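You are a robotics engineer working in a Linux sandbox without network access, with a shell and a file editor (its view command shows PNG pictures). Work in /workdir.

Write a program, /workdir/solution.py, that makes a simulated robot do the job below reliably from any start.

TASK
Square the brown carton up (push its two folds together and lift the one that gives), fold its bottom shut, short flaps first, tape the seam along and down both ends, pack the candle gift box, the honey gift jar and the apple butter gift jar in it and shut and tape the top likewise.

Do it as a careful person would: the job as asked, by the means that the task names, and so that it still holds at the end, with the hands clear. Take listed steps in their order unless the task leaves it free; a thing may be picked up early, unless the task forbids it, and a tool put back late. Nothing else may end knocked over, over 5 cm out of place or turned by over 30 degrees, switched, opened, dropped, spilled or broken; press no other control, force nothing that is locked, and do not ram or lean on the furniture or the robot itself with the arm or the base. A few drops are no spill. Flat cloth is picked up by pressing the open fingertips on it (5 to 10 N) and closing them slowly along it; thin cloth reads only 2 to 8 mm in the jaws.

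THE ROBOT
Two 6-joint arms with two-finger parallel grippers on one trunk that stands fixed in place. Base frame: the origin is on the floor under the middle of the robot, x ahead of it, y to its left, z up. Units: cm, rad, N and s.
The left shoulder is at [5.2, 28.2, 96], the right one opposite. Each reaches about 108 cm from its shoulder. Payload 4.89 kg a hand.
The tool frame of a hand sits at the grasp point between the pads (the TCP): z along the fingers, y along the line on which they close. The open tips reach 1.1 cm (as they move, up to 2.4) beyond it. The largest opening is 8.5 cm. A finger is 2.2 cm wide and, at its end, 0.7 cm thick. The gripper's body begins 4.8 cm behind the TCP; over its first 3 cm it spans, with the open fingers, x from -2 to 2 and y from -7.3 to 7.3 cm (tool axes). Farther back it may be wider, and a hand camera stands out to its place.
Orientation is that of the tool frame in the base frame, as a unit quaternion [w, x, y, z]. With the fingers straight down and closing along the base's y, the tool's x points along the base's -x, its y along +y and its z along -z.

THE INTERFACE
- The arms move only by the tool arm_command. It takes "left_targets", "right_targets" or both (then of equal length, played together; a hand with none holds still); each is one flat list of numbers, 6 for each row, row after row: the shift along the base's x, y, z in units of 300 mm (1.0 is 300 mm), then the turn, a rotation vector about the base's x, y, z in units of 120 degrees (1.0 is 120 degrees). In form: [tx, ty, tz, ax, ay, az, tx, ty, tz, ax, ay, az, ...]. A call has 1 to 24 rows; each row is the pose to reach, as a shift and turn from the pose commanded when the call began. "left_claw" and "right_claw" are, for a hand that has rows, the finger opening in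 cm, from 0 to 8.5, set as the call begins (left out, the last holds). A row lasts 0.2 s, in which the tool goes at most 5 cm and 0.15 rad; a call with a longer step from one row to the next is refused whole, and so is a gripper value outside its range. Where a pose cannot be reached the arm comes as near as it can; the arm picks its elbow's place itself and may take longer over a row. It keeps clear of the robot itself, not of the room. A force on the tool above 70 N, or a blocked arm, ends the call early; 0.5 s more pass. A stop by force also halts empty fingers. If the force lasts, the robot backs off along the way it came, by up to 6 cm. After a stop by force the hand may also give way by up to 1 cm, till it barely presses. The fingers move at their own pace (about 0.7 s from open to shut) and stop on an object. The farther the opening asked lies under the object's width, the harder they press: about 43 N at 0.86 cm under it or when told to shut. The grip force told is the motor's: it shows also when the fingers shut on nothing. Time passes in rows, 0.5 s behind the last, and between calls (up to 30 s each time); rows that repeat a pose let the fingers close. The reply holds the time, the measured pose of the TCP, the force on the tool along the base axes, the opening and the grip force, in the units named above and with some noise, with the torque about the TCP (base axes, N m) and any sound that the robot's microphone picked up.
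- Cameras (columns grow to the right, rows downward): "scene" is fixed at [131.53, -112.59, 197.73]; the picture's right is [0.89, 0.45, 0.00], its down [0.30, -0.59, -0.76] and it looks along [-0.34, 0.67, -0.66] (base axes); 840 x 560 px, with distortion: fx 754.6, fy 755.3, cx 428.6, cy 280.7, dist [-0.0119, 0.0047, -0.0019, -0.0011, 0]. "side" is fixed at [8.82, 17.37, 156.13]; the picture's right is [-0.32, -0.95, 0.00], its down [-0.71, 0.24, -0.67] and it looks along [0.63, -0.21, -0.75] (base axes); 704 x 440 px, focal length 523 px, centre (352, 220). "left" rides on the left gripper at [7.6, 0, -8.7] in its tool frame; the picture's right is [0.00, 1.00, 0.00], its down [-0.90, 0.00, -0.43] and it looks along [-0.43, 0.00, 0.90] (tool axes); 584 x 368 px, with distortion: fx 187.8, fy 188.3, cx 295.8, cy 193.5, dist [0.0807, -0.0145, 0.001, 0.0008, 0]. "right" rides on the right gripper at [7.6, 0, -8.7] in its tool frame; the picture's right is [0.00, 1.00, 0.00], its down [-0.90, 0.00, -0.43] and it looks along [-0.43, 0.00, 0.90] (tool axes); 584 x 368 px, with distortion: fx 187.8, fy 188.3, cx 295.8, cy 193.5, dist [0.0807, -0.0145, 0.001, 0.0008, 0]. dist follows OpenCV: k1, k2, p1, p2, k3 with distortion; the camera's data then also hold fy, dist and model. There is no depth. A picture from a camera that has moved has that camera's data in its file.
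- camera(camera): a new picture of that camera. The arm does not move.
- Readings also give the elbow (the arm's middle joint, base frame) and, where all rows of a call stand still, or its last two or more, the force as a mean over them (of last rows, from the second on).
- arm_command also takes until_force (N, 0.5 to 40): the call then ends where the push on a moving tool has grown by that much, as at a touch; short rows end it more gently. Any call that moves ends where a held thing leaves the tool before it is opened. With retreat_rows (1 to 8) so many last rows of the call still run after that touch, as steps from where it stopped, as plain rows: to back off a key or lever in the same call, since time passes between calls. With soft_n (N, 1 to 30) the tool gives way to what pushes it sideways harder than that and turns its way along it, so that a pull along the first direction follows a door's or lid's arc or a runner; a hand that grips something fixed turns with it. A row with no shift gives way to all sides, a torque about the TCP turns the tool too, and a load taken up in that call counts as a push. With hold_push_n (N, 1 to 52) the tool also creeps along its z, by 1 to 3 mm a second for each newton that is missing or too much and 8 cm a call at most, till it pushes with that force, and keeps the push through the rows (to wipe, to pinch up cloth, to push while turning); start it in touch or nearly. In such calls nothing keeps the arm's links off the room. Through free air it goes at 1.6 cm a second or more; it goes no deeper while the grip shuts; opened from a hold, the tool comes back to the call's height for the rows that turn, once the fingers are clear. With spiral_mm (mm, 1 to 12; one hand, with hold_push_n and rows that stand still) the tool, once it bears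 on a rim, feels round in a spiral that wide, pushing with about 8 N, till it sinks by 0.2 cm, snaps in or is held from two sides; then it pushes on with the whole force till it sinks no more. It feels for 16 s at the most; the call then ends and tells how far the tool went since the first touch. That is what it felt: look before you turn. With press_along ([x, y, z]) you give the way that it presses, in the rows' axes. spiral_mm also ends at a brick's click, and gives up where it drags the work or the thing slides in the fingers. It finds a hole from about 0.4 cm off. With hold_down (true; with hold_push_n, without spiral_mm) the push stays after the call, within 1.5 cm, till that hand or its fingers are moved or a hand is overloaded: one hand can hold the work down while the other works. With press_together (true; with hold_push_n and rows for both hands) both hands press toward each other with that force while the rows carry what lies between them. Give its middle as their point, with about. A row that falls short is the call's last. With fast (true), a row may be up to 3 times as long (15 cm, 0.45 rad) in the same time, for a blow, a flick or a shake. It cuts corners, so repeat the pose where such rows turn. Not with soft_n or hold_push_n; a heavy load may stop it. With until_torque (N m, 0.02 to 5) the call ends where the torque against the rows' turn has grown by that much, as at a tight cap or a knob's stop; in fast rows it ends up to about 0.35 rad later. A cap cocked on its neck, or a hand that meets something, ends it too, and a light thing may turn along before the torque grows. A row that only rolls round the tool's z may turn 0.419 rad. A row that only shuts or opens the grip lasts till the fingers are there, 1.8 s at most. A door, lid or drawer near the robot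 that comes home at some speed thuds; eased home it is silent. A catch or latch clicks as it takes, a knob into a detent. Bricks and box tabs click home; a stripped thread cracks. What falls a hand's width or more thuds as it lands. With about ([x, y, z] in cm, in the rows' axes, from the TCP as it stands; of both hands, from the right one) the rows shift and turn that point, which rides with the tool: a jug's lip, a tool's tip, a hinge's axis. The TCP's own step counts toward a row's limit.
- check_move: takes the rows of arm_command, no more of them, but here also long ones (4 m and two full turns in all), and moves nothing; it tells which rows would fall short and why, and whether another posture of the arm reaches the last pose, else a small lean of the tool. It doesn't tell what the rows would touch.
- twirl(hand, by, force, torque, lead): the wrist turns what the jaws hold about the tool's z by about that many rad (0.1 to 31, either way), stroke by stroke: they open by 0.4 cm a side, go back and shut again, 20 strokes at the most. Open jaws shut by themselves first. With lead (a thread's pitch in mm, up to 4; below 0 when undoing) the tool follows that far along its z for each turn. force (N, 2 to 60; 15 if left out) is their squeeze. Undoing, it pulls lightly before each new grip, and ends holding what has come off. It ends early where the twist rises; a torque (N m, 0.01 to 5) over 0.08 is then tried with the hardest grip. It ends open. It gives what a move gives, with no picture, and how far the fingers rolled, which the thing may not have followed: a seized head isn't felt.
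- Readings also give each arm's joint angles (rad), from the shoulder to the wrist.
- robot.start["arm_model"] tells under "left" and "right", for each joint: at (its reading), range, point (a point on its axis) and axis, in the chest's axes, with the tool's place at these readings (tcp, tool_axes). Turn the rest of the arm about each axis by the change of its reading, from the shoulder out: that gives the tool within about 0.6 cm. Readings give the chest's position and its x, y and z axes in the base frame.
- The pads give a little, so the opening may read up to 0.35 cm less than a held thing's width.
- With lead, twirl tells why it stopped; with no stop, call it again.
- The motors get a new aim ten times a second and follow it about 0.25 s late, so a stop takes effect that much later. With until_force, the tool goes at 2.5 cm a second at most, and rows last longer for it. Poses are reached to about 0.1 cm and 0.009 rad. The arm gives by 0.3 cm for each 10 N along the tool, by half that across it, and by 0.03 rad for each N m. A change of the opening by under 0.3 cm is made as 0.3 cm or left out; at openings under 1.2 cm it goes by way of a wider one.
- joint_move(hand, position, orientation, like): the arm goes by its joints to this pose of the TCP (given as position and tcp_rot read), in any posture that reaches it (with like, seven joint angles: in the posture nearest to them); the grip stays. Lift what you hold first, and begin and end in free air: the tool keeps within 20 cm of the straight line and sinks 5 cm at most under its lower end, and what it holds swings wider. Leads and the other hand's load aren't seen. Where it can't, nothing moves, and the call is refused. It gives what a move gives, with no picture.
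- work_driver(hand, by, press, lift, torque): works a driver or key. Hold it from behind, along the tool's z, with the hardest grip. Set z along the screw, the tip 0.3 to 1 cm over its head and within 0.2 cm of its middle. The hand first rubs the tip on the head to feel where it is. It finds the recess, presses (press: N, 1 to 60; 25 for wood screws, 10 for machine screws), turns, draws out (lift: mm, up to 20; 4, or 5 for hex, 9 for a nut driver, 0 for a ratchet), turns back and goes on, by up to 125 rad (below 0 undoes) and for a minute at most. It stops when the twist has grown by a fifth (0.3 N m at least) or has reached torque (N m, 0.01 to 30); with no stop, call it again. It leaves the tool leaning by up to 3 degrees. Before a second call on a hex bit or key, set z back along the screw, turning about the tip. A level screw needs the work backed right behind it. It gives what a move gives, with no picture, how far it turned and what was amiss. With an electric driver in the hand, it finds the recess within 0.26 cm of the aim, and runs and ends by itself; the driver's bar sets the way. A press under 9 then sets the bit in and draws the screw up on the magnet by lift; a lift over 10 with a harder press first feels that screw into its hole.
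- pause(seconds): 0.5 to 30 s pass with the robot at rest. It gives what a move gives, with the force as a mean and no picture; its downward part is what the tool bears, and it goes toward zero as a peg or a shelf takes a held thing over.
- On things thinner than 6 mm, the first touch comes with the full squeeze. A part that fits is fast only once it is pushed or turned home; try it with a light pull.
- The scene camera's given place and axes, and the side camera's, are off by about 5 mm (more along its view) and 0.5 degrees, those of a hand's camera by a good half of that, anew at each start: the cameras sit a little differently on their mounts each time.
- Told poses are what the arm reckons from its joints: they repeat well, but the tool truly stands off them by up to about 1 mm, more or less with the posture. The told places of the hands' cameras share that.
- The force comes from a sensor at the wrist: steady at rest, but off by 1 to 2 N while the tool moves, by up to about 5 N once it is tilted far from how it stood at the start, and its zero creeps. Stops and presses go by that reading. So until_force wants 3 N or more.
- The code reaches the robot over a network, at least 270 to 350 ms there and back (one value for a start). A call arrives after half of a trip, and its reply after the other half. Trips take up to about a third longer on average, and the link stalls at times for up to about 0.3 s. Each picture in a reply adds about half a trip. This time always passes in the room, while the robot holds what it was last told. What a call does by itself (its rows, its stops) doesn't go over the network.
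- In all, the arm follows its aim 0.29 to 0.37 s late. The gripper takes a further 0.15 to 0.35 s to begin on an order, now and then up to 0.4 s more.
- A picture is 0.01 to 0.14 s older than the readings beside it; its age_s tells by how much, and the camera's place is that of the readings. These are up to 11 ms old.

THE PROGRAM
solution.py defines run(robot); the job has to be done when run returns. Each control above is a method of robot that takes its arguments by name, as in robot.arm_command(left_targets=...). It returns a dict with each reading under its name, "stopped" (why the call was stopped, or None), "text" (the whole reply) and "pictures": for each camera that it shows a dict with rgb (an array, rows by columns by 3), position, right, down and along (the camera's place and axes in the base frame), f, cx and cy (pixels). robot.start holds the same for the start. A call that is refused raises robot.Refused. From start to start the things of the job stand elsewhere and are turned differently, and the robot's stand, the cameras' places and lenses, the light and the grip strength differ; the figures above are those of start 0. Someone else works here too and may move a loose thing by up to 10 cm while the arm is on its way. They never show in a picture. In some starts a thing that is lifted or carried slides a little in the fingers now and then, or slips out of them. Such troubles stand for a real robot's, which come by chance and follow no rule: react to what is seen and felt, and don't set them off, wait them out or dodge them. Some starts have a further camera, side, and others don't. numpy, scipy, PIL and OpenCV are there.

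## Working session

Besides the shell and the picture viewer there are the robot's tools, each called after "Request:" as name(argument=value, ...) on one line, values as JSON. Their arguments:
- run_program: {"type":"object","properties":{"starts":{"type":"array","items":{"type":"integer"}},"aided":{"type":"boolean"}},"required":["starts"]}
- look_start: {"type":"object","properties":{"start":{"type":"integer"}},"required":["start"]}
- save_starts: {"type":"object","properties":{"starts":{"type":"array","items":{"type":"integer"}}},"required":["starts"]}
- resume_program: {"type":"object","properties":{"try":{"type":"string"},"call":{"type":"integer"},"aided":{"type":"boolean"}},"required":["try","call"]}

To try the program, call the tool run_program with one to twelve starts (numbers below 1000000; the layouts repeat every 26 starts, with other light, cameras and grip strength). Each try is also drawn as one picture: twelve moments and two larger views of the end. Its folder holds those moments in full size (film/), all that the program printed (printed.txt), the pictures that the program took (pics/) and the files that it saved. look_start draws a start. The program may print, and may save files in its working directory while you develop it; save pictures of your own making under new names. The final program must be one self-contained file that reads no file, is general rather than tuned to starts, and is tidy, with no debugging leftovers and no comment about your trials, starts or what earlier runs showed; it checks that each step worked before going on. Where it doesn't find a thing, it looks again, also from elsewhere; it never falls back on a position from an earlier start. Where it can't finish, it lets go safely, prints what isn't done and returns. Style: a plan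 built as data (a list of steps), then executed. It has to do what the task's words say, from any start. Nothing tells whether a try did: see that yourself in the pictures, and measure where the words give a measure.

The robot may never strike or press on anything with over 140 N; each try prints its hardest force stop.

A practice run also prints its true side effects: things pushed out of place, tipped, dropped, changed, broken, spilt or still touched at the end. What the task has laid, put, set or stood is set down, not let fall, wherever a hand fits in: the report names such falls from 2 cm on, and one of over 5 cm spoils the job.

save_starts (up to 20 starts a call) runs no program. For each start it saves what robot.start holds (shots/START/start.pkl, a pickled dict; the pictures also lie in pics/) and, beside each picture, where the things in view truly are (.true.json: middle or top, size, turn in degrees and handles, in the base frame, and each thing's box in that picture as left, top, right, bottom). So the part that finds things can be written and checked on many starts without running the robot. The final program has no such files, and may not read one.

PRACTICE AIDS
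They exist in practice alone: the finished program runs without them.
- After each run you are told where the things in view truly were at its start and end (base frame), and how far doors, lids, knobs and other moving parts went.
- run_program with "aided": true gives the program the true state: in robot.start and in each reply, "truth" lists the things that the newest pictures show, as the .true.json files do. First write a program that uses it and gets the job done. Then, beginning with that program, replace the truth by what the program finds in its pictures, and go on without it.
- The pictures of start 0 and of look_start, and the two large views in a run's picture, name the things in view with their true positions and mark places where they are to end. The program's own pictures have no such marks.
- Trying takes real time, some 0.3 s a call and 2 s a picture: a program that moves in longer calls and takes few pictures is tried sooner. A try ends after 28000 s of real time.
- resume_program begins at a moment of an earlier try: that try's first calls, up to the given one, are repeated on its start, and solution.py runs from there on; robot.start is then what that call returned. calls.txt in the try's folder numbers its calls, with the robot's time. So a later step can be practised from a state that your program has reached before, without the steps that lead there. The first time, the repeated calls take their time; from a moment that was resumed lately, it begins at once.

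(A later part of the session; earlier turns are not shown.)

```bash
cd /workdir/src; cat 5_eyes* 6_poses*
```

```text
# ---------------------------------------------------------------- finding the things

GOODS = (CANDLES, HONEY, APPLE_BUTTER)
# From how high, and from how far short of each quarter of the table, it is surveyed.
SURVEYS = ((46, 15), (50, 28), (36, 10))


def printed_end(views, spot):
    """The flat carton's spot, heading for the end with the printed wall: that is the fold which can rise."""
    grid = np.dstack([*np.meshgrid(np.arange(2, 14, 0.15), np.arange(-4.5, 4.5, 0.15)), np.full((60, 80), 1.2)])

    def roughness(way):
        total = 0.0
        for view in views:
            light, card = (view.sample(view.colours[name], way.world(grid)) for name in ('light', 'card'))
            shown = cv2.erode(cv2.blur(card, (9, 9)), disc(4)) > 0.6
            total += float((np.abs(light - cv2.blur(light, (9, 9))) / (light + 10))[shown].sum()) / max(shown.sum(), 1000)
        return total

    return max((spot, spot.step(yaw=180)), key=roughness)


class Eyes:
    """Finds the things in pictures and keeps where they are."""

    def __init__(self, robot, arms, bench):
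        self.robot, self.arms, self.bench = robot, arms, bench
        self.fixed = [camera for camera in robot.start['pictures'] if camera not in HANDS]
        self.known, self.views = {}, []

    def take(self, *cameras):
        return [View(self.robot.camera(camera=camera)['pictures'][camera], self.bench, 1.0 if camera in HANDS else 0.3)
                for camera in cameras]

    def keep(self, match):
        self.known[match.kind.name] = match
        self.bench.note(match.kind.name, extent(match))

    def expect(self, kind, spot, extras=None):
        """Notes where a thing should be now that it has been handled."""
        self.keep(Match(kind, spot, kind.extras if extras is None else extras, 0.0, False))

    def spot(self, kind):
        return self.known[kind.name].spot

    def survey(self, height, short):
        """Pictures of the whole table: of each quarter by a free hand, and by the fixed cameras."""
        cells = Bench.CELLS[self.bench.top & (np.linalg.norm(Bench.CELLS[..., :2], axis=2) < 135)]
        along = np.linalg.svd(cells - cells.mean(axis=0), full_matrices=False)[2][0]
        quarters = [part.mean(axis=0) for part in np.array_split(cells[np.argsort(cells @ along * along[1])], 4)]
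        views = []
        for right, left in ((0, 2), (1, 3)):
            goals = {hand: overlook(hand, quarters[index] - short * outward(hand, quarters[index]), height)
                     for hand, index in (('left', left), ('right', right)) if not self.arms.held[hand]}
            self.arms.travel(goals, dict.fromkeys(goals, 8.5))
            views += self.take(*goals)
        return views + self.take(*self.fixed)

    def seek(self, views, *kinds):
        """Looks for a thing, in any of its forms, wherever no other thing is known to be. Tells whether it is found."""
        name, free = kinds[0].name, np.ones_like(self.bench.top)
        for other, points in self.bench.things.items():
            if other != name:
                free &= depth_inside(~self.bench.footprint(points)) > 1.5
        yaw = self.known[name].spot.yaw if name in self.known else 0.0
        match = best_of([search(views, kind, free, yaw) for kind in kinds])
        if match.sound:
            self.keep(match)
        return match.sound

    def hunt(self, *kinds):
        """Finds a thing that is not where it was: over the place where a hand lost it, or else by surveys."""
        name = kinds[0].name
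        if name in self.arms.lost:
            hand, place = self.arms.lost.pop(name)
            self.arms.travel({hand: overlook(hand, place - 8 * outward(hand, place), 46)}, {hand: 8.5})
            if self.seek(self.take(hand, *self.fixed), *kinds):
                return
        if not any(self.seek(self.survey(*survey), *kinds) for survey in SURVEYS):
            raise Trouble(f'the {name} is not to be found')

    def take_stock(self):
        """Maps the table and finds all that the job needs."""
        views = self.take(*HANDS, *self.fixed)
        self.bench.find_top(views)
        self.bench.find_obstacles()
        for survey in SURVEYS:
            views += self.survey(*survey)
            self.bench.find_top(views)
            missing = [kind.name for kind in (FLAT, GUN, *GOODS) if not self.seek(views, kind)]
            if not missing:
                self.bench.find_obstacles()
                self.expect(FLAT, printed_end(views, self.spot(FLAT)))
                return
        raise Trouble('not found: ' + ', '.join(missing))

    def sees_tape(self, spot, top):
        """Whether the last look from both ends shows a strip, unlike the card beside it, all along and down both ends."""
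        def contrast(view, track):
            grid = spot.world([[(u, v, z) for v in (-1, 0, 1, -5.5, -4.5, -3.5, 3.5, 4.5, 5.5)] for u, z in track])
            layers = view.sample(view.colours['blueness'], grid), np.log(view.sample(view.colours['light'], grid) + 1)
            return sum(np.abs(np.median(layer[:, :3], axis=1) - np.median(layer[:, 3:], axis=1)) for layer in layers)

        seam = np.max([contrast(view, [(u, top) for u in range(-10, 11, 2)]) for view in self.views], axis=0)
        tabs = [contrast(view, [(side * END, top - down) for down in (1.5, 2.5, 3.5)]) for view, side in zip(self.views, (-1, 1))]
        print('   tape', seam.min().round(2), np.min(tabs, axis=1).round(2))
        return min(seam.min(), np.min(tabs)) > 0.15

    def inspect(self, stations, *kinds, tolerance=3.0):
        """Looks at a thing from near, from the poses that `stations` gives for it, and follows it if it has moved."""
        for _ in range(4):
            before = self.known[kinds[0].name]
            goals = stations(before)
            self.arms.travel(goals, dict.fromkeys(goals, 8.5))
            views = self.views = self.take(*goals)
            match = best_of([fit(views, kind, before.spot, before.extras if kind is before.kind else None) for kind in kinds])
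            if match.sound:
                self.keep(match)
                if match.spot.near(before.spot, tolerance, 12) and match.kind is before.kind:
                    return match
            elif not self.seek(views + self.take(*self.fixed), *kinds):
                self.hunt(*kinds)
        raise Trouble(f'the {kinds[0].name} is not to be seen as it should be')


# ---------------------------------------------------------------- where the hands go at the carton
# A spot is the middle of the carton's footprint. The left hand works on its -u end and its +v side.

def at_ends(spot):
    return ('left', -spot.u), ('right', spot.u)


def at_sides(spot):
    return ('left', spot.v), ('right', -spot.v)


def watch_poses(match):
    """Both hands looking at the carton from its ends, or as nearly so as the arms allow."""
    if match.kind is FLAT:
        return {hand: overlook(hand, match.spot.p + vec(0, side, 0), 30) for hand, side in (('left', 17), ('right', -17))}
    top = extent(match)[:, 2].max() - TABLE
    spot = Spot(*match.spot.p[:2], np.clip(wrap(match.spot.yaw + 65, 180), -40, 35) - 65)
    return {hand: within_reach(hand, Pose(spot.at(z=max(top, 15) + 7) + out * 19, leaning(-out, 28))) for hand, out in at_ends(spot)}


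def slide_poses(spot, way, reach):
    """Shut fingertips on the flat carton, on either side of its middle."""
    line = spot.step(yaw=way)
    return {hand: touching(line.at(z=1.3) + out * reach, UP, leaning(-out, 12), 0) for hand, out in at_ends(line)}


def heel_pose(spot, lean, gap=0.0):
    """The left fingers at the foot of the fold that stays on the table."""
    R = leaning(spot.u, lean)
    return Pose(spot.at(-HALF_LENGTH - gap, 0, 0.05 + 2.5 * sin(lean)) - R @ vec(-1.1, 0, tip_reach(5)), R)


def fold_pose(spot, angle, press=0.0, depth=1.6):
    """The right fingers against the fold that rises, with the end walls at this angle to the table."""
    lean = float(np.interp(angle, [60, 85, 105, 115], [0, 25, 45, 55]))
    R, normal = leaning(-spot.u, -lean), spot.u * cos(lean) + UP * sin(lean)
    fold = spot.at(HALF_LENGTH + 2 * HALF_WIDTH * cos(angle), 0, BOARD + 2 * HALF_WIDTH * sin(angle))
    fold += normal * (BOARD * max(sin(angle - lean), sin(lean)) - press)
    return Pose(fold - R @ vec(-1.1, 0, tip_reach(5) - depth), R)


CLAMP_CLAWS = {'left': 6.0, 'right': 0.0}


def clamp_poses(spot, height, share, gap):
    """The hands against the end walls, part way through a quarter turn: the left one drives, the right is the pivot."""
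    rolls = {'left': 45 - 90 * share, 'right': 44 - 44 * share}
    return {hand: touching(spot.at(z=height) + out * (END + gap), out,
                           frame(-out * cos(60) - spin(spot.u, rolls[hand]) @ UP * sin(60), out), CLAMP_CLAWS[hand])
            for hand, out in at_ends(spot)}


def flap_pose(hinge, out, angle, radius, lean, opening, gap):
    """Fingertips on the outside of a flap that is folded inward by this angle."""
    along, normal = UP * cos(angle) - out * sin(angle), out * cos(angle) + UP * sin(angle)
    R = leaning(-out, lean)
    if angle < -lean:
        return Pose(hinge + along * FLAP + R @ vec(1.45 + gap, 0, 2.0 - tip_reach(opening)), R)
    return touching(hinge + along * radius + normal * (BOARD + gap), normal, R, opening)


def short_flap_poses(spot, hinge, angle, gap=0.0):
    return {hand: flap_pose(spot.at(z=hinge - 0.05) + out * HALF_LENGTH, out, angle, 5.5 - max(angle, 0) / 145, 22, 3, gap)
            for hand, out in at_ends(spot)}


def long_flap_poses(spot, hinge, angle, gap=0.0):
    lean = 25 if hinge == TOP_HINGE else float(np.interp(angle, [0, 40], [12, 25]))
    return {hand: flap_pose(spot.at(z=hinge + 0.15) + out * HALF_WIDTH, out, angle, 5.5 - max(angle, 0) / 100, lean, 6, gap)
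            for hand, out in at_sides(spot)}


def spread_poses(spot, angle, gap=0.0):
    """Fingertips on the insides of the long top flaps, which are folded outward by this angle."""
    poses = {}
    for (hand, out), (_, end) in zip(at_sides(spot), at_ends(spot)):
        along, normal = UP * cos(angle) + out * sin(angle), UP * sin(angle) - out * cos(angle)
        point = spot.at(z=TOP_HINGE + 0.1) + out * HALF_WIDTH + end * 4 + along * 5.8 + normal * gap
        poses[hand] = touching(point, normal, frame(-UP, out), 3)
    return poses


def straddle(spot, hinge, angle):
    """The pose and opening in which the left hand holds both long flaps at this angle, a finger on each."""
    opening = min(8.5, 2 * (HALF_WIDTH - 5.6 * sin(angle) + BOARD * cos(angle)))
    return touching(spot.at(-3, 0, hinge + 5.6 * cos(angle) + BOARD * sin(angle)), UP, leaning(spot.u, 25), opening), opening


def pin_pose(spot, top):
    """The left fingertips on the shut carton, beside the tape and out of the gun's way."""
    return touching(spot.at(-4, 5.8, top), UP, frame(spot.u * 1.19 - spot.v * 1.43 - UP, spot.v), 0)


# The hand in the gun's frame, as it is meant to hold it.
GUN_GRIP = Pose(vec(3.5, 0, 0.4), frame(vec(1, 0, -1), vec(1, 0, 1)))


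def gun_load(grip):
    """The gun as balls in the frame of the hand."""
    return [(*(vec(u, v, 0) - grip.p) @ grip.R, radius)
            for u, v, radius in ((-4.5, 0, 2.4), (*ROLL[:2], 5.8), (18.5, -1, 3.2), (22.5, -2.8, 3.0))]


def gun_grip_pose(spot, grip=GUN_GRIP):
    return Pose(spot.world(grip.p + UP * GUN_HALF_WIDTH), spot.axes.T @ grip.R)


def roller_pose(spot, u, z, facing, press, lean, grip=GUN_GRIP):
    """The right hand bearing with the gun's roller on the point (u, z) of a face, allowing for how the grip gives.

    The face looks toward +u at 0 and up at 90. The gun hangs straight down at a lean of 0.
    """
    normal, along = spot.u * cos(facing) + UP * sin(facing), spot.u * sin(lean) - UP * cos(lean)
    across, lever = cross(-spot.v, along), ROLLER[0] - grip.p[0]
    give = press * (0.04 * along * (along @ normal) + 3e-4 * lever ** 2 * across * (across @ normal))
    axes = np.column_stack([along, across, -spot.v])
    origin = spot.at(u, 0, z) + normal * ROLLER_RADIUS - give - axes @ ROLLER
    return Pose(origin + axes @ grip.p, axes @ grip.R)


# How each gift is held: its width, and the TCP's place on it. How it is packed: the TCP's place, and the tool's tilt.
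Handling = namedtuple('Handling', 'width offset height radius place tilt')
HANDLING = {CANDLES.name: Handling(4.8, 2.0, 3.2, 6.5, (5.2, 2.0, 1.3), 14),
            HONEY.name: Handling(5.35, 0.0, 5.3, 2.7, (-0.6, 3.3, 0.4), 0),
            APPLE_BUTTER.name: Handling(5.35, 0.0, 5.3, 2.7, (-0.6, -3.3, 0.4), 0)}


def packed_pose(spot, name):
    how = HANDLING[name]
    return Pose(spot.at(*how.place) + UP * how.height, spin(-spot.v, how.tilt) @ frame(-UP, -spot.v * np.sign(how.place[1])))


# ---------------------------------------------------------------- choosing where to work

Station = namedtuple('Station', 'poses load', defaults=((),))


def squaring_stations(flat):
    spot = flat.step(-HALF_WIDTH)
    return [Station({'left': heel_pose(spot, 0, 1.5), 'right': fold_pose(spot, 0, -1.5, 0.3)}),
            Station({'left': heel_pose(spot, 38, 0.5), 'right': fold_pose(spot, 105)}),
            Station({'right': fold_pose(spot, 135)})]


def carrying_stations(flat, work):
    return [Station(clamp_poses(flat.step(-HALF_WIDTH).toward(work, share), SIDE, 0, gap))
            for share, gap in ((0, 3), (0, 0), (0.3, 0), (0.6, 0))]


def making_stations(spot):
    stations = [Station(clamp_poses(spot, *place))
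                for place in ((SIDE, 0, 3), (HALF_TUBE, 0, 3), (13, 0.25, 0), (16, 0.45, 0), (HALF_TUBE, 1, 3), (6, 1, 3))]
    for hinge, wide in ((BOTTOM_HINGE, 0), (TOP_HINGE, -55)):
        top = hinge + 0.4
        stations += [Station(short_flap_poses(spot, hinge, angle, gap)) for angle, gap in ((0, 3), (140, 0))]
        stations += [Station(lifted(long_flap_poses(spot, hinge, angle, gap), height))
                     for angle, gap, height in ((wide, 2, 0), (wide, 2, 5), (90, 0, 0))]
        stations += [Station({'left': straddle(spot, hinge, 90)[0], 'right': roller_pose(spot, *place)}, gun_load(GUN_GRIP))
                     for place in ((END + 4, top - 6, 0, 0, 0), (3, top, 90, 0, 0))]
        stations += [Station({'left': pin_pose(spot, top), 'right': roller_pose(spot, *place)}, gun_load(GUN_GRIP))
                     for place in ((-4, top, 90, 0, 20), (-END, top - 1, 180, 0, 56), (-END - 3, top - 6, 180, 0, 50))]
    stations += [Station(spread_poses(spot, angle)) for angle in (0, 80)]
    stations += [Station(lifted(clamp_poses(spot, height, share, 5.5), 8)) for height in (SIDE, HALF_TUBE) for share in (0, 1)]
    return stations + [Station({hand: packed_pose(spot, kind.name)}) for kind in GOODS for hand in HANDS]


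def carpet(spot, half_u, half_v):
    """Small balls that cover a rectangle on the table."""
    points = spot.world(block(np.linspace(-half_u, half_u, 11), np.linspace(-half_v, half_v, 8), (1,)))
    return np.column_stack([points, np.full(len(points), 0.5)])


def bodies(station):
    return [body(hand, joints(hand, pose)[0], station.load if hand == 'right' else ())[1] for hand, pose in station.poses.items()]


class Planner:
    """Chooses where the carton is squared and made up, and where gifts that are in the way wait meanwhile."""
    MOVABLE = ('table', 'carton', *HANDLING)

    def __init__(self, eyes, bench):
        self.eyes, self.bench = eyes, bench
        self.square = self.work = self.busy = None

    def margins(self, stations, without=MOVABLE):
        """For each station the least room: to the joints' limits, between the arms, and to what is on the table."""
        margins = []
        for station in stations:
            balls = bodies(station)
            gaps = [arm_gap(one[:ARM_BALLS], other) for one, other in itertools.permutations(balls, 2)]
            margins.append(min(self.bench.headroom(np.vstack(balls), without), *gaps,
                               *(room(hand, pose) for hand, pose in station.poses.items())))
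        return np.array(margins)

    def support(self, spot, half_u, half_v):
        return self.bench.read(self.bench.inset, spot.world(block((-half_u, half_u), (-half_v, half_v), (0,)))).min()

    def squaring_margins(self, flat):
        return np.append(self.margins(squaring_stations(flat) + carrying_stations(flat, self.work)),
                         [self.support(flat, HALF_FLAT + 2, 4), self.support(flat, HALF_FLAT, HALF_TUBE) + 5,
                          self.bench.headroom(carpet(flat, HALF_FLAT, HALF_TUBE), self.MOVABLE) + 1])

    def making_margins(self, spot):
        return np.append(self.margins(making_stations(spot)),
                         [self.support(spot, END, SIDE), self.bench.headroom(carpet(spot, END, 16), self.MOVABLE)])

    def slide_route(self, start, goal):
        """The spots through which the flat carton passes, turning on the way or at its end, and the room round it."""
        routes = [[start.toward(goal, share) for share in np.linspace(0, 1, 9)]]
        shifted = Spot(*goal.p[:2], start.yaw)
        routes.append([a.toward(b, share) for a, b in ((start, shifted), (shifted, goal)) for share in np.linspace(0, 1, 5)])
        rooms = [min(3.0, *(self.bench.headroom(carpet(spot, HALF_FLAT, HALF_TUBE), self.MOVABLE) for spot in route[2:]))
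                 for route in routes]
        return routes[int(np.argmax(rooms))], max(rooms)

    def best_spot(self, worth, start):
        """Starts from the best few of some spots that face the robot, on the way from the start to before its chest."""
        def improved(seed):
            return seed.step(*climb(lambda state: worth(seed.step(*state)), vec(0, 0, 0), (1, 1, 3), [(-40, 40)] * 3, 4, 1))

        seeds = [Spot(*start.toward(Spot(60, -5), share).p[:2], yaw) for share in (0, 0.3, 0.6, 0.9) for yaw in (-45, -65, -85)]
        return max(map(improved, sorted(seeds, key=worth)[-4:]), key=worth)

    def choose(self):
        flat = self.eyes.spot(FLAT)

        def ease(margins):
            return -float((np.maximum(4 - margins, 0) ** 2).sum())

        def squaring_worth(spot):
            return (ease(np.append(self.squaring_margins(spot), self.slide_route(flat, spot)[1] + 1))
                    - 0.1 * norm(spot.p - flat.p) - 0.03 * abs(wrap(spot.yaw - flat.yaw)))

        self.work = self.best_spot(lambda spot: ease(self.making_margins(spot)) - 0.1 * norm(spot.p - flat.p), flat)
        self.square = flat if self.squaring_margins(flat).min() >= 2 else self.best_spot(squaring_worth, flat)
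        if min(self.squaring_margins(self.square).min(), self.making_margins(self.work).min()) < 0:
            raise Trouble('there is no place on the table where the arms can work on the carton')
        stations = squaring_stations(self.square) + carrying_stations(self.square, self.work) + making_stations(self.work)
        balls = [ball for station in stations for ball in bodies(station)]
        balls += [carpet(spot, HALF_FLAT, HALF_TUBE) for spot in self.slide_route(flat, self.square)[0]]
        balls += [carpet(self.square.step(-HALF_WIDTH).toward(self.work, share), END + 4, 16) for share in (0, 0.5, 1)]
        balls = np.vstack(balls)
        self.busy = balls[balls[:, 2] - balls[:, 3] < TABLE + 12]

    def elbow_room(self, places, radius):
        """The room between gifts at these places and all that moves while the carton is made up."""
        beside = np.linalg.norm(places[:, None, :2] - self.busy[None, :, :2], axis=2) - radius
        return (np.hypot(np.maximum(beside, 0), np.maximum(self.busy[:, 2] - TABLE - JAR_HEIGHT, 0)) - self.busy[:, 3]).min(axis=1)

    def in_the_way(self, kind):
        return self.elbow_room(self.eyes.spot(kind).p[None], HANDLING[kind.name].radius)[0] < 2.5

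    def parking(self, kind, hand):
        """The nearest free place that is out of the way and within this hand's reach, if there is one."""
        radius, heights = HANDLING[kind.name].radius, self.bench.heights(('table', kind.name))
        free = (self.bench.inset > radius + 3) & (depth_inside(heights <= 0) > radius + 7)
        places = Bench.CELLS[::2, ::2][free[::2, ::2]]
        places = places[self.elbow_room(places, radius) > 4.5]
        for place in sorted(places, key=lambda place: norm(place - self.eyes.spot(kind).p)):
            if self.margins([Station({hand: Pose(place + UP * 4, leaning(outward(hand, place), 0))})], ('table', kind.name))[0] > 3:
                return place
        return None
```

```bash
cd /workdir/src; cat 7_carton* 8a_gifts* 9_plan*
```

```text
# ---------------------------------------------------------------- working on the carton

def both(opening):
    return dict.fromkeys(HANDS, opening)


class Carton:
    """Slides, squares, turns and folds the carton."""

    def __init__(self, arms, eyes, planner):
        self.arms, self.eyes, self.planner = arms, eyes, planner

    def look(self, *kinds):
        return self.eyes.inspect(watch_poses, *kinds)

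    def come_down(self, poses, claws, height=7.0):
        self.arms.travel(lifted(poses, height), claws)
        self.arms.approach(poses)

    def rise(self, height):
        self.arms.move(lifted(self.arms.aim, height), step=2.0)

    def slide_once(self, route):
        """Takes the flat carton along a route under two fingertips, set as far apart as the arms allow."""
        def worth(choice):
            stations = [slide_poses(spot, *choice) for spot in (route[0], route[len(route) // 2], route[-1])]
            on_table = min(self.planner.bench.read(self.planner.bench.inset, pose.p) for poses in stations for pose in poses.values())
            return 3 * min(3.0, on_table, self.planner.margins(map(Station, stations)).min()) + choice[1]

        choice = max(((way, reach) for way in range(0, 360, 15) for reach in (7, 9, 11, 13, 15, 17)
                      if reach * abs(cos(way)) <= HALF_FLAT - 2.5 and reach * abs(sin(way)) <= HALF_TUBE - 2.5), key=worth)
        start = slide_poses(route[0], *choice)
        self.arms.travel(lifted(start, 2.5), both(0))
        heights = {hand: self.arms.feel(hand, -UP * 4.5)[2] - start[hand].p[2] - 0.3 for hand in HANDS}
        self.arms.move(*({hand: moved(pose, UP * heights[hand]) for hand, pose in slide_poses(spot, *choice).items()}
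                         for spot in route), step=1.0, turn=0.06)
        self.rise(6)
        self.eyes.expect(FLAT, route[-1])

    def slide(self):
        """Brings the flat carton to where it can be squared."""
        goal = self.planner.square
        enough = min(1.5, self.planner.squaring_margins(goal).min() - 0.8)
        for _ in range(7):
            spot = self.look(FLAT).spot
            if spot.near(goal, 3, 8) and self.planner.squaring_margins(spot).min() >= enough:
                return
            route = self.planner.slide_route(spot, goal)[0]
            self.slide_once([stop for stop in route if abs(wrap(stop.yaw - spot.yaw)) <= 45])
        raise Trouble('the carton does not slide to its place')

    def open_up(self, spot):
        """Pushes the two folds together and lifts the one that gives. Tells the spot as the fingers felt it."""
        arms = self.arms
        arms.travel(lifted({'left': heel_pose(spot, 0, 1.5), 'right': fold_pose(spot, 0, -1.7, 0.3)}, 3), both(5))
        for hand in HANDS:
            arms.feel(hand, -UP * 4)
            if arms.aim[hand].p[2] > TABLE + tip_reach(5) + 0.5:
                raise Trouble(f'the {hand} hand came down on the carton')
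            arms.shift(hand, UP * 0.05)
        arms.feel('right', -spot.u * 5, force=8)
        heel, fold = arms.aim['left'], arms.aim['right']
        if abs((fold.p - heel.p) @ spot.u - 2 * HALF_FLAT - 2.0) > 1.0:
            raise Trouble('the folds are not between the hands')
        spot = spot.step(spot.local(heel.p)[0] + HALF_LENGTH + 1.1)
        arms.move({'left': moved(heel, spot.u * 1.4), 'right': moved(fold, -spot.u * 1.65)}, step=0.2)
        arms.move(*({'left': moved(heel, spot.u * push), 'right': fold_pose(spot, angle, press, depth)}
                    for angle, push, press, depth in ((5, 1.4, 1.65, 1.0), (10, 1.4, 1.6, 1.0), (20, 0.8, 1.0, 1.0),
                                                      (30, 0.4, 0.5, 1.3), (45, 0.2, 0.3, 1.6), (60, 0.0, 0.1, 1.6))), step=0.6)
        return spot

    def square(self):
        """Opens the carton into a tube and bends it past square, since its creases spring back."""
        arms, match = self.arms, self.look(self.eyes.known['carton'].kind)
        if match.kind is FLAT:
            self.slide()
            spot, angle = self.open_up(self.eyes.spot(FLAT).step(-HALF_WIDTH)), 60
        else:
            spot, angle = match.spot, match.extras[0]
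            self.come_down({'left': heel_pose(spot, 0, 1.0), 'right': fold_pose(spot, angle, -1.5)}, both(5), 15)
        self.eyes.expect(TUBE, spot, (angle,))
        arms.move({'left': heel_pose(spot, 0, 0.5)}, {'left': heel_pose(spot, 38, 1.0)}, {'left': heel_pose(spot, 38, 0.5)},
                  step=1.0, turn=0.08)
        arms.move(*({'right': fold_pose(spot, a, 0.1)} for a in np.arange(angle + 5, 108, 5)), step=1.3)
        arms.move(*({'left': moved(heel_pose(spot, 38, gap), UP * height), 'right': fold_pose(spot, a, 0.2)}
                    for gap, height, a in ((6.5, 3, 108), (14.5, 12, 112))), step=2.0)
        arms.move(*({'right': fold_pose(spot, a, 0.2)} for a in range(115, 136, 5)), step=1.0)
        arms.wait(15)
        arms.move(*({'right': fold_pose(spot, a, 0.2 if a > 100 else -0.2)} for a in range(130, 59, -5)), step=1.3)
        arms.shift('right', UP * 8)
        self.eyes.expect(TUBE, spot)
        self.check_square()

    def check_square(self):
        match = self.look(TUBE)
        if match.extras[0] < 12:
            self.eyes.expect(FLAT, match.spot.step(HALF_WIDTH))
        if match.extras[0] < 68:
            raise Trouble(f'the walls stand at only {match.extras[0]:.0f} degrees')

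    def carry(self, start, goal, heights, turning, lift=1.5):
        """Squeezes the carton between the hands and sets it on another spot, with or without a quarter turn there."""
        def poses(spot, share, gap, raised=0.0):
            angle = 90 * share * turning
            return clamp_poses(spot, heights[0] * cos(angle) + heights[1] * sin(angle) + raised, share, gap)

        def ease(share):
            return self.planner.margins([Station(poses(spot, share, 3)) for spot in route]).min()

        arms, route = self.arms, [start.toward(goal, share) for share in np.linspace(0, 1, 6)]
        first = 0 if turning else max((0.5, 0.25, 0.75, 0, 1), key=lambda share: min(ease(share), 3))
        if ease(first) < -1.5:
            raise Trouble('the arms cannot get round the carton')
        arms.travel(lifted(poses(start, first, 5.5), 8), CLAMP_CLAWS)
        arms.approach(poses(start, first, 3.0))
        rest = {hand: arms.force(hand) for hand in HANDS}
        arms.move(poses(start, first, -0.35), step=0.4)
        raised = 0.0
        try:
            if min((arms.force(hand) - rest[hand]) @ out for hand, out in at_ends(start)) < 3:
                raise Trouble('the carton is not between the hands')
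            raised = lift
            arms.move(*(poses(spot, first, -0.35, lift) for spot in route),
                      *(poses(goal, share, -0.35, lift) for share in np.linspace(0, 1, 13) if turning), step=1.5)
        finally:
            held = lifted(arms.aim, -raised)
            apart = unit((held['right'].p - held['left'].p) * vec(1, 1, 0))
            opened = [{'left': moved(held['left'], -apart * gap), 'right': moved(held['right'], apart * gap)} for gap in (0.85, 3.4, 5.9)]
            arms.move(held, opened[0], step=0.4)
            arms.move(opened[1], lifted(opened[2], 10), step=1.5)

    def turn(self, before, after, heights):
        """Turns the carton by a quarter, away from the robot, onto the work spot."""
        match = self.look(before, after) if self.eyes.known['carton'].kind is after else self.look(before)
        if match.kind is before:
            middle = match.spot.step(HALF_WIDTH * cos(match.extras[0])) if before is TUBE else match.spot
            self.carry(middle, self.planner.work, heights, True)
            self.eyes.expect(after, self.planner.work)
            if self.look(after, before).kind is not after:
                raise Trouble('the carton did not turn')

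    def settle(self, kind):
        """Finds the standing carton, and takes it back to the work spot if it has come far from there."""
        match = self.look(kind)
        if not match.spot.near(self.planner.work, 3, 8):
            height = HALF_TUBE if kind is BOTTOM_UP else 6.3
            self.carry(match.spot, self.planner.work, (height, height), False, 0.6 if kind is BOTTOM_UP else 0.0)
            self.eyes.expect(kind, self.planner.work, match.extras)
            match = self.look(kind)
        return match

    def bend(self, poses, angles, seconds, guarded=()):
        """Takes a pair of flaps through angles and holds them at the last. Both hands must feel their flap there."""
        rest = {hand: self.arms.force(hand) for hand in HANDS}
        if guarded and self.arms.move(*map(poses, guarded), step=0.5, until=20):
            self.arms.move(poses(guarded[0]), step=1.0)
            raise Jammed('the flaps catch on something')
        self.arms.move(*map(poses, angles), step=0.7)
        self.arms.wait(seconds)
        if min(norm(self.arms.force(hand) - rest[hand]) for hand in HANDS) < 1.3:
            raise Trouble('a hand has missed its flap')

    def fold_short_flaps(self, kind, hinge):
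        """Bends both short flaps far past level and holds them there, so that they stay down."""
        match = self.settle(kind)
        poses = partial(short_flap_poses, match.spot, hinge)
        self.come_down(poses(0, 3), both(3))
        self.bend(poses, range(151, 158, 3), 15, guarded=range(0, 150, 5))
        self.arms.move(*map(poses, range(150, 59, -10)), lifted(poses(60), 10), step=1.2)
        self.eyes.expect(kind, match.spot, (90, 90, *match.extras[2:]))

    def fold_long_flaps(self, kind, hinge, start):
        """Folds both long flaps down from an angle and holds them, so that one hand can shut them later."""
        spot = self.settle(kind).spot
        poses = partial(long_flap_poses, spot, hinge)
        self.come_down(poses(start, 2.0), both(6), 5)
        try:
            self.bend(poses, range(65, 101, 5), 20, guarded=range(start, 61, 5))
        except Jammed:
            self.rise(10)
            self.fold_short_flaps(kind, hinge)
            raise
        self.arms.move(*map(poses, range(95, 19, -5)), lifted(poses(20, 3), 6), step=1.0)
        self.eyes.expect(kind, spot, (90, 90, 52, 52))

    def spread_flaps(self):
        """Bends the long top flaps outward, to make room for a hand."""
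        spot = self.settle(UPRIGHT).spot
        poses = partial(spread_poses, spot)
        self.come_down(poses(0, 1.5), both(3))
        self.bend(poses, range(0, 81, 5), 2)
        self.arms.move(*map(poses, range(75, 19, -5)), lifted(poses(20), 8), step=1.5)
        self.eyes.expect(UPRIGHT, spot, (0, 0, -44, -44))


# ---------------------------------------------------------------- handling the gifts

class Gifts:
    """Moves gifts out of the way, and packs them."""

    def __init__(self, arms, eyes, planner, carton):
        self.arms, self.eyes, self.planner, self.carton = arms, eyes, planner, carton
        self.packed = set()

    def grasps(self, kind, spot):
        how = HANDLING[kind.name]
        ways = [heading(spot.yaw + turn) for turn in range(0, 360, kind.period or 20)]
        return [Pose(spot.at(z=how.height) - way * how.offset, frame(-UP, way)) for way in ways]

    def ease(self, hand, kind, pose):
        """The room that a hand has at a grasp, with a slight liking for its camera on the robot's side."""
        margins = self.planner.margins([Station({hand: pose}), Station({hand: moved(pose, UP * 10)})], ('table', kind.name))
        return min(margins.min(), 5.0) - 0.5 * pose.R[:, 0] @ outward(hand, pose.p)

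    def best_grasp(self, hand, kind, spot):
        return max(self.grasps(kind, spot), key=partial(self.ease, hand, kind))

    def pick(self, hand, kind):
        """Takes a gift from above."""
        arms, how = self.arms, HANDLING[kind.name]
        arms.travel({other: aside(other) for other in HANDS if other != hand})
        spot = self.eyes.inspect(lambda match: {hand: moved(self.best_grasp(hand, kind, match.spot), UP * 10)}, kind, tolerance=2.0).spot
        grasp = max(self.grasps(kind, spot), key=lambda pose: pose.R[:, 0] @ arms.aim[hand].R[:, 0])
        arms.move({hand: moved(grasp, UP * 7)})
        for height in (3, 0):
            arms.approach({hand: moved(grasp, UP * height)})
            near = fit(self.eyes.take(hand), kind, spot, stride=1.0)
            if not (near.sound and near.spot.near(spot, 1.2, 15)):
                raise Trouble(f'the {kind.name} is no longer under the hand')
        arms.grip(hand, kind, how.width - 0.45, how.width, [(how.offset + x, 0, how.height - 2.7, 3.0) for x in (2.7 - how.radius, how.radius - 2.7)])
        arms.shift(hand, UP * 3, step=1.5)

    def set_down(self, hand, kind, pose, height):
        """Lowers a gift from a height until it stands, and lets go only then."""
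        arms = self.arms
        arms.travel({hand: moved(pose, UP * height)})
        if not arms.move({hand: moved(pose, -UP * 1.5)}, step=0.5, until=4.0) or arms.aim[hand].p[2] > pose.p[2] + 2.4:
            raise Trouble(f'the {kind.name} did not come to stand')
        arms.release(hand, HANDLING[kind.name].width + 0.9)
        arms.move({hand: moved(pose, UP * max(height, 9))}, step=2.0)

    def put_on_table(self, hand, kind, place):
        spots = [Spot(*place[:2], yaw) for yaw in range(0, 180, 30 if kind.period else 180)]
        pose, spot = max(((self.best_grasp(hand, kind, spot), spot) for spot in spots), key=lambda pair: self.ease(hand, kind, pair[0]))
        self.set_down(hand, kind, pose, 3)
        self.eyes.expect(kind, spot)

    def put_down_held(self):
        for hand, kind in self.arms.held.items():
            if kind and kind.name in HANDLING:
                place = self.planner.parking(kind, hand)
                self.put_on_table(hand, kind, self.eyes.spot(kind).p if place is None else place)

    def hands_for(self, kind):
        """The hands that can take a gift where it is; the left one first, unless it is short of room."""
        eases = {hand: min(self.ease(hand, kind, self.best_grasp(hand, kind, self.eyes.spot(kind))), 1.5) for hand in HANDS}
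        if max(eases.values()) < -2:
            raise Trouble(f'no hand can get at the {kind.name}')
        return sorted((hand for hand in HANDS if eases[hand] >= -2), key=lambda hand: -eases[hand])

    def set_aside(self, kind):
        for hand in self.hands_for(kind):
            place = self.planner.parking(kind, hand)
            if place is not None:
                self.pick(hand, kind)
                self.put_on_table(hand, kind, place)
                if not self.eyes.inspect(lambda _: {hand: self.arms.aim[hand]}, kind).spot.near(Spot(*place[:2]), 2.5):
                    raise Trouble(f'the {kind.name} is not where it was put')
                return
        raise Trouble(f'there is no free place for the {kind.name}')

    def clear_the_way(self):
        """Sets aside the gifts that stand where the carton and the hands will be."""
        for kind in sorted(GOODS, key=lambda kind: -norm(self.eyes.spot(kind).p - self.planner.work.p)):
            if self.planner.in_the_way(kind):
                self.set_aside(kind)

    def pack(self, kind):
        spot, hand, how = self.carton.settle(UPRIGHT).spot, self.hands_for(kind)[0], HANDLING[kind.name]
        self.pick(hand, kind)
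        self.set_down(hand, kind, packed_pose(spot, kind.name), TOP_HINGE + FLAP + 2)
        shown = agreement(self.eyes.take(hand)[0], placed(kind.shape, spot.step(*how.place[:2], 90).step(-how.offset)))[0]
        print('   in carton', round(shown, 2))
        if shown < 0.5 * kind.least:
            raise Trouble(f'the {kind.name} is not to be seen in the carton')
        self.packed.add(kind.name)


# ---------------------------------------------------------------- the job

Step = namedtuple('Step', 'what do')
TRIES = 5


class Job:
    def __init__(self, robot):
        self.bench = Bench()
        self.arms = Arms(robot, self.bench)
        self.eyes = Eyes(robot, self.arms, self.bench)
        self.planner = Planner(self.eyes, self.bench)
        self.carton = Carton(self.arms, self.eyes, self.planner)
        self.gifts = Gifts(self.arms, self.eyes, self.planner, self.carton)
        self.gun = TapeGun(self.arms, self.eyes, self.planner)
        self.taper = Taper(self.arms, self.eyes, self.carton, self.gun)

    def plan(self):
        carton, gifts, taper = self.carton, self.gifts, self.taper
        return [Step('find the things', self.eyes.take_stock),
                Step('choose where to work', self.planner.choose),
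                Step('clear the way', gifts.clear_the_way),
                Step('square the carton', carton.square),
                Step('turn it bottom up', partial(carton.turn, TUBE, BOTTOM_UP, (SIDE, HALF_TUBE))),
                Step('fold the short bottom flaps', partial(carton.fold_short_flaps, BOTTOM_UP, BOTTOM_HINGE)),
                Step('fold the long bottom flaps', partial(carton.fold_long_flaps, BOTTOM_UP, BOTTOM_HINGE, 0)),
                Step('tape the bottom', partial(taper.tape, BOTTOM_UP, BOTTOM_HINGE)),
                Step('lay the carton on its side', partial(carton.turn, BOTTOM_UP, LYING, (HALF_TUBE, SIDE))),
                Step('stand it on its bottom', partial(carton.turn, LYING, UPRIGHT, (SIDE, 6.3))),
                Step('spread the long top flaps', carton.spread_flaps),
                *(Step(f'pack the {kind.name}', partial(gifts.pack, kind)) for kind in GOODS),
                Step('fold the short top flaps', partial(carton.fold_short_flaps, UPRIGHT, TOP_HINGE)),
                Step('fold the long top flaps', partial(carton.fold_long_flaps, UPRIGHT, TOP_HINGE, -55)),
                Step('tape the top', partial(taper.tape, UPRIGHT, TOP_HINGE)),
                Step('leave the tape gun in order', self.gun.tidy)]

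    def let_go(self):
        """Gets the hands clear, and sets down whatever they hold."""
        for action in (*(partial(self.arms.back_off, hand) for hand in HANDS), self.gun.put_back, self.gifts.put_down_held):
            try:
                action()
            except Trouble as trouble:
                print(f'letting go: {trouble}')

    def attempt(self, step):
        for _ in range(TRIES):
            try:
                step.do()
                return True
            except Trouble as trouble:
                print(f'{step.what}: {trouble}')
                self.let_go()
        return False


def run(robot):
    job = Job(robot)
    plan = job.plan()
    for index, step in enumerate(plan):
        if not job.attempt(step):
            print('Not done: ' + '; '.join(left.what for left in plan[index:]))
            return
    print('The carton is packed and taped.')
```

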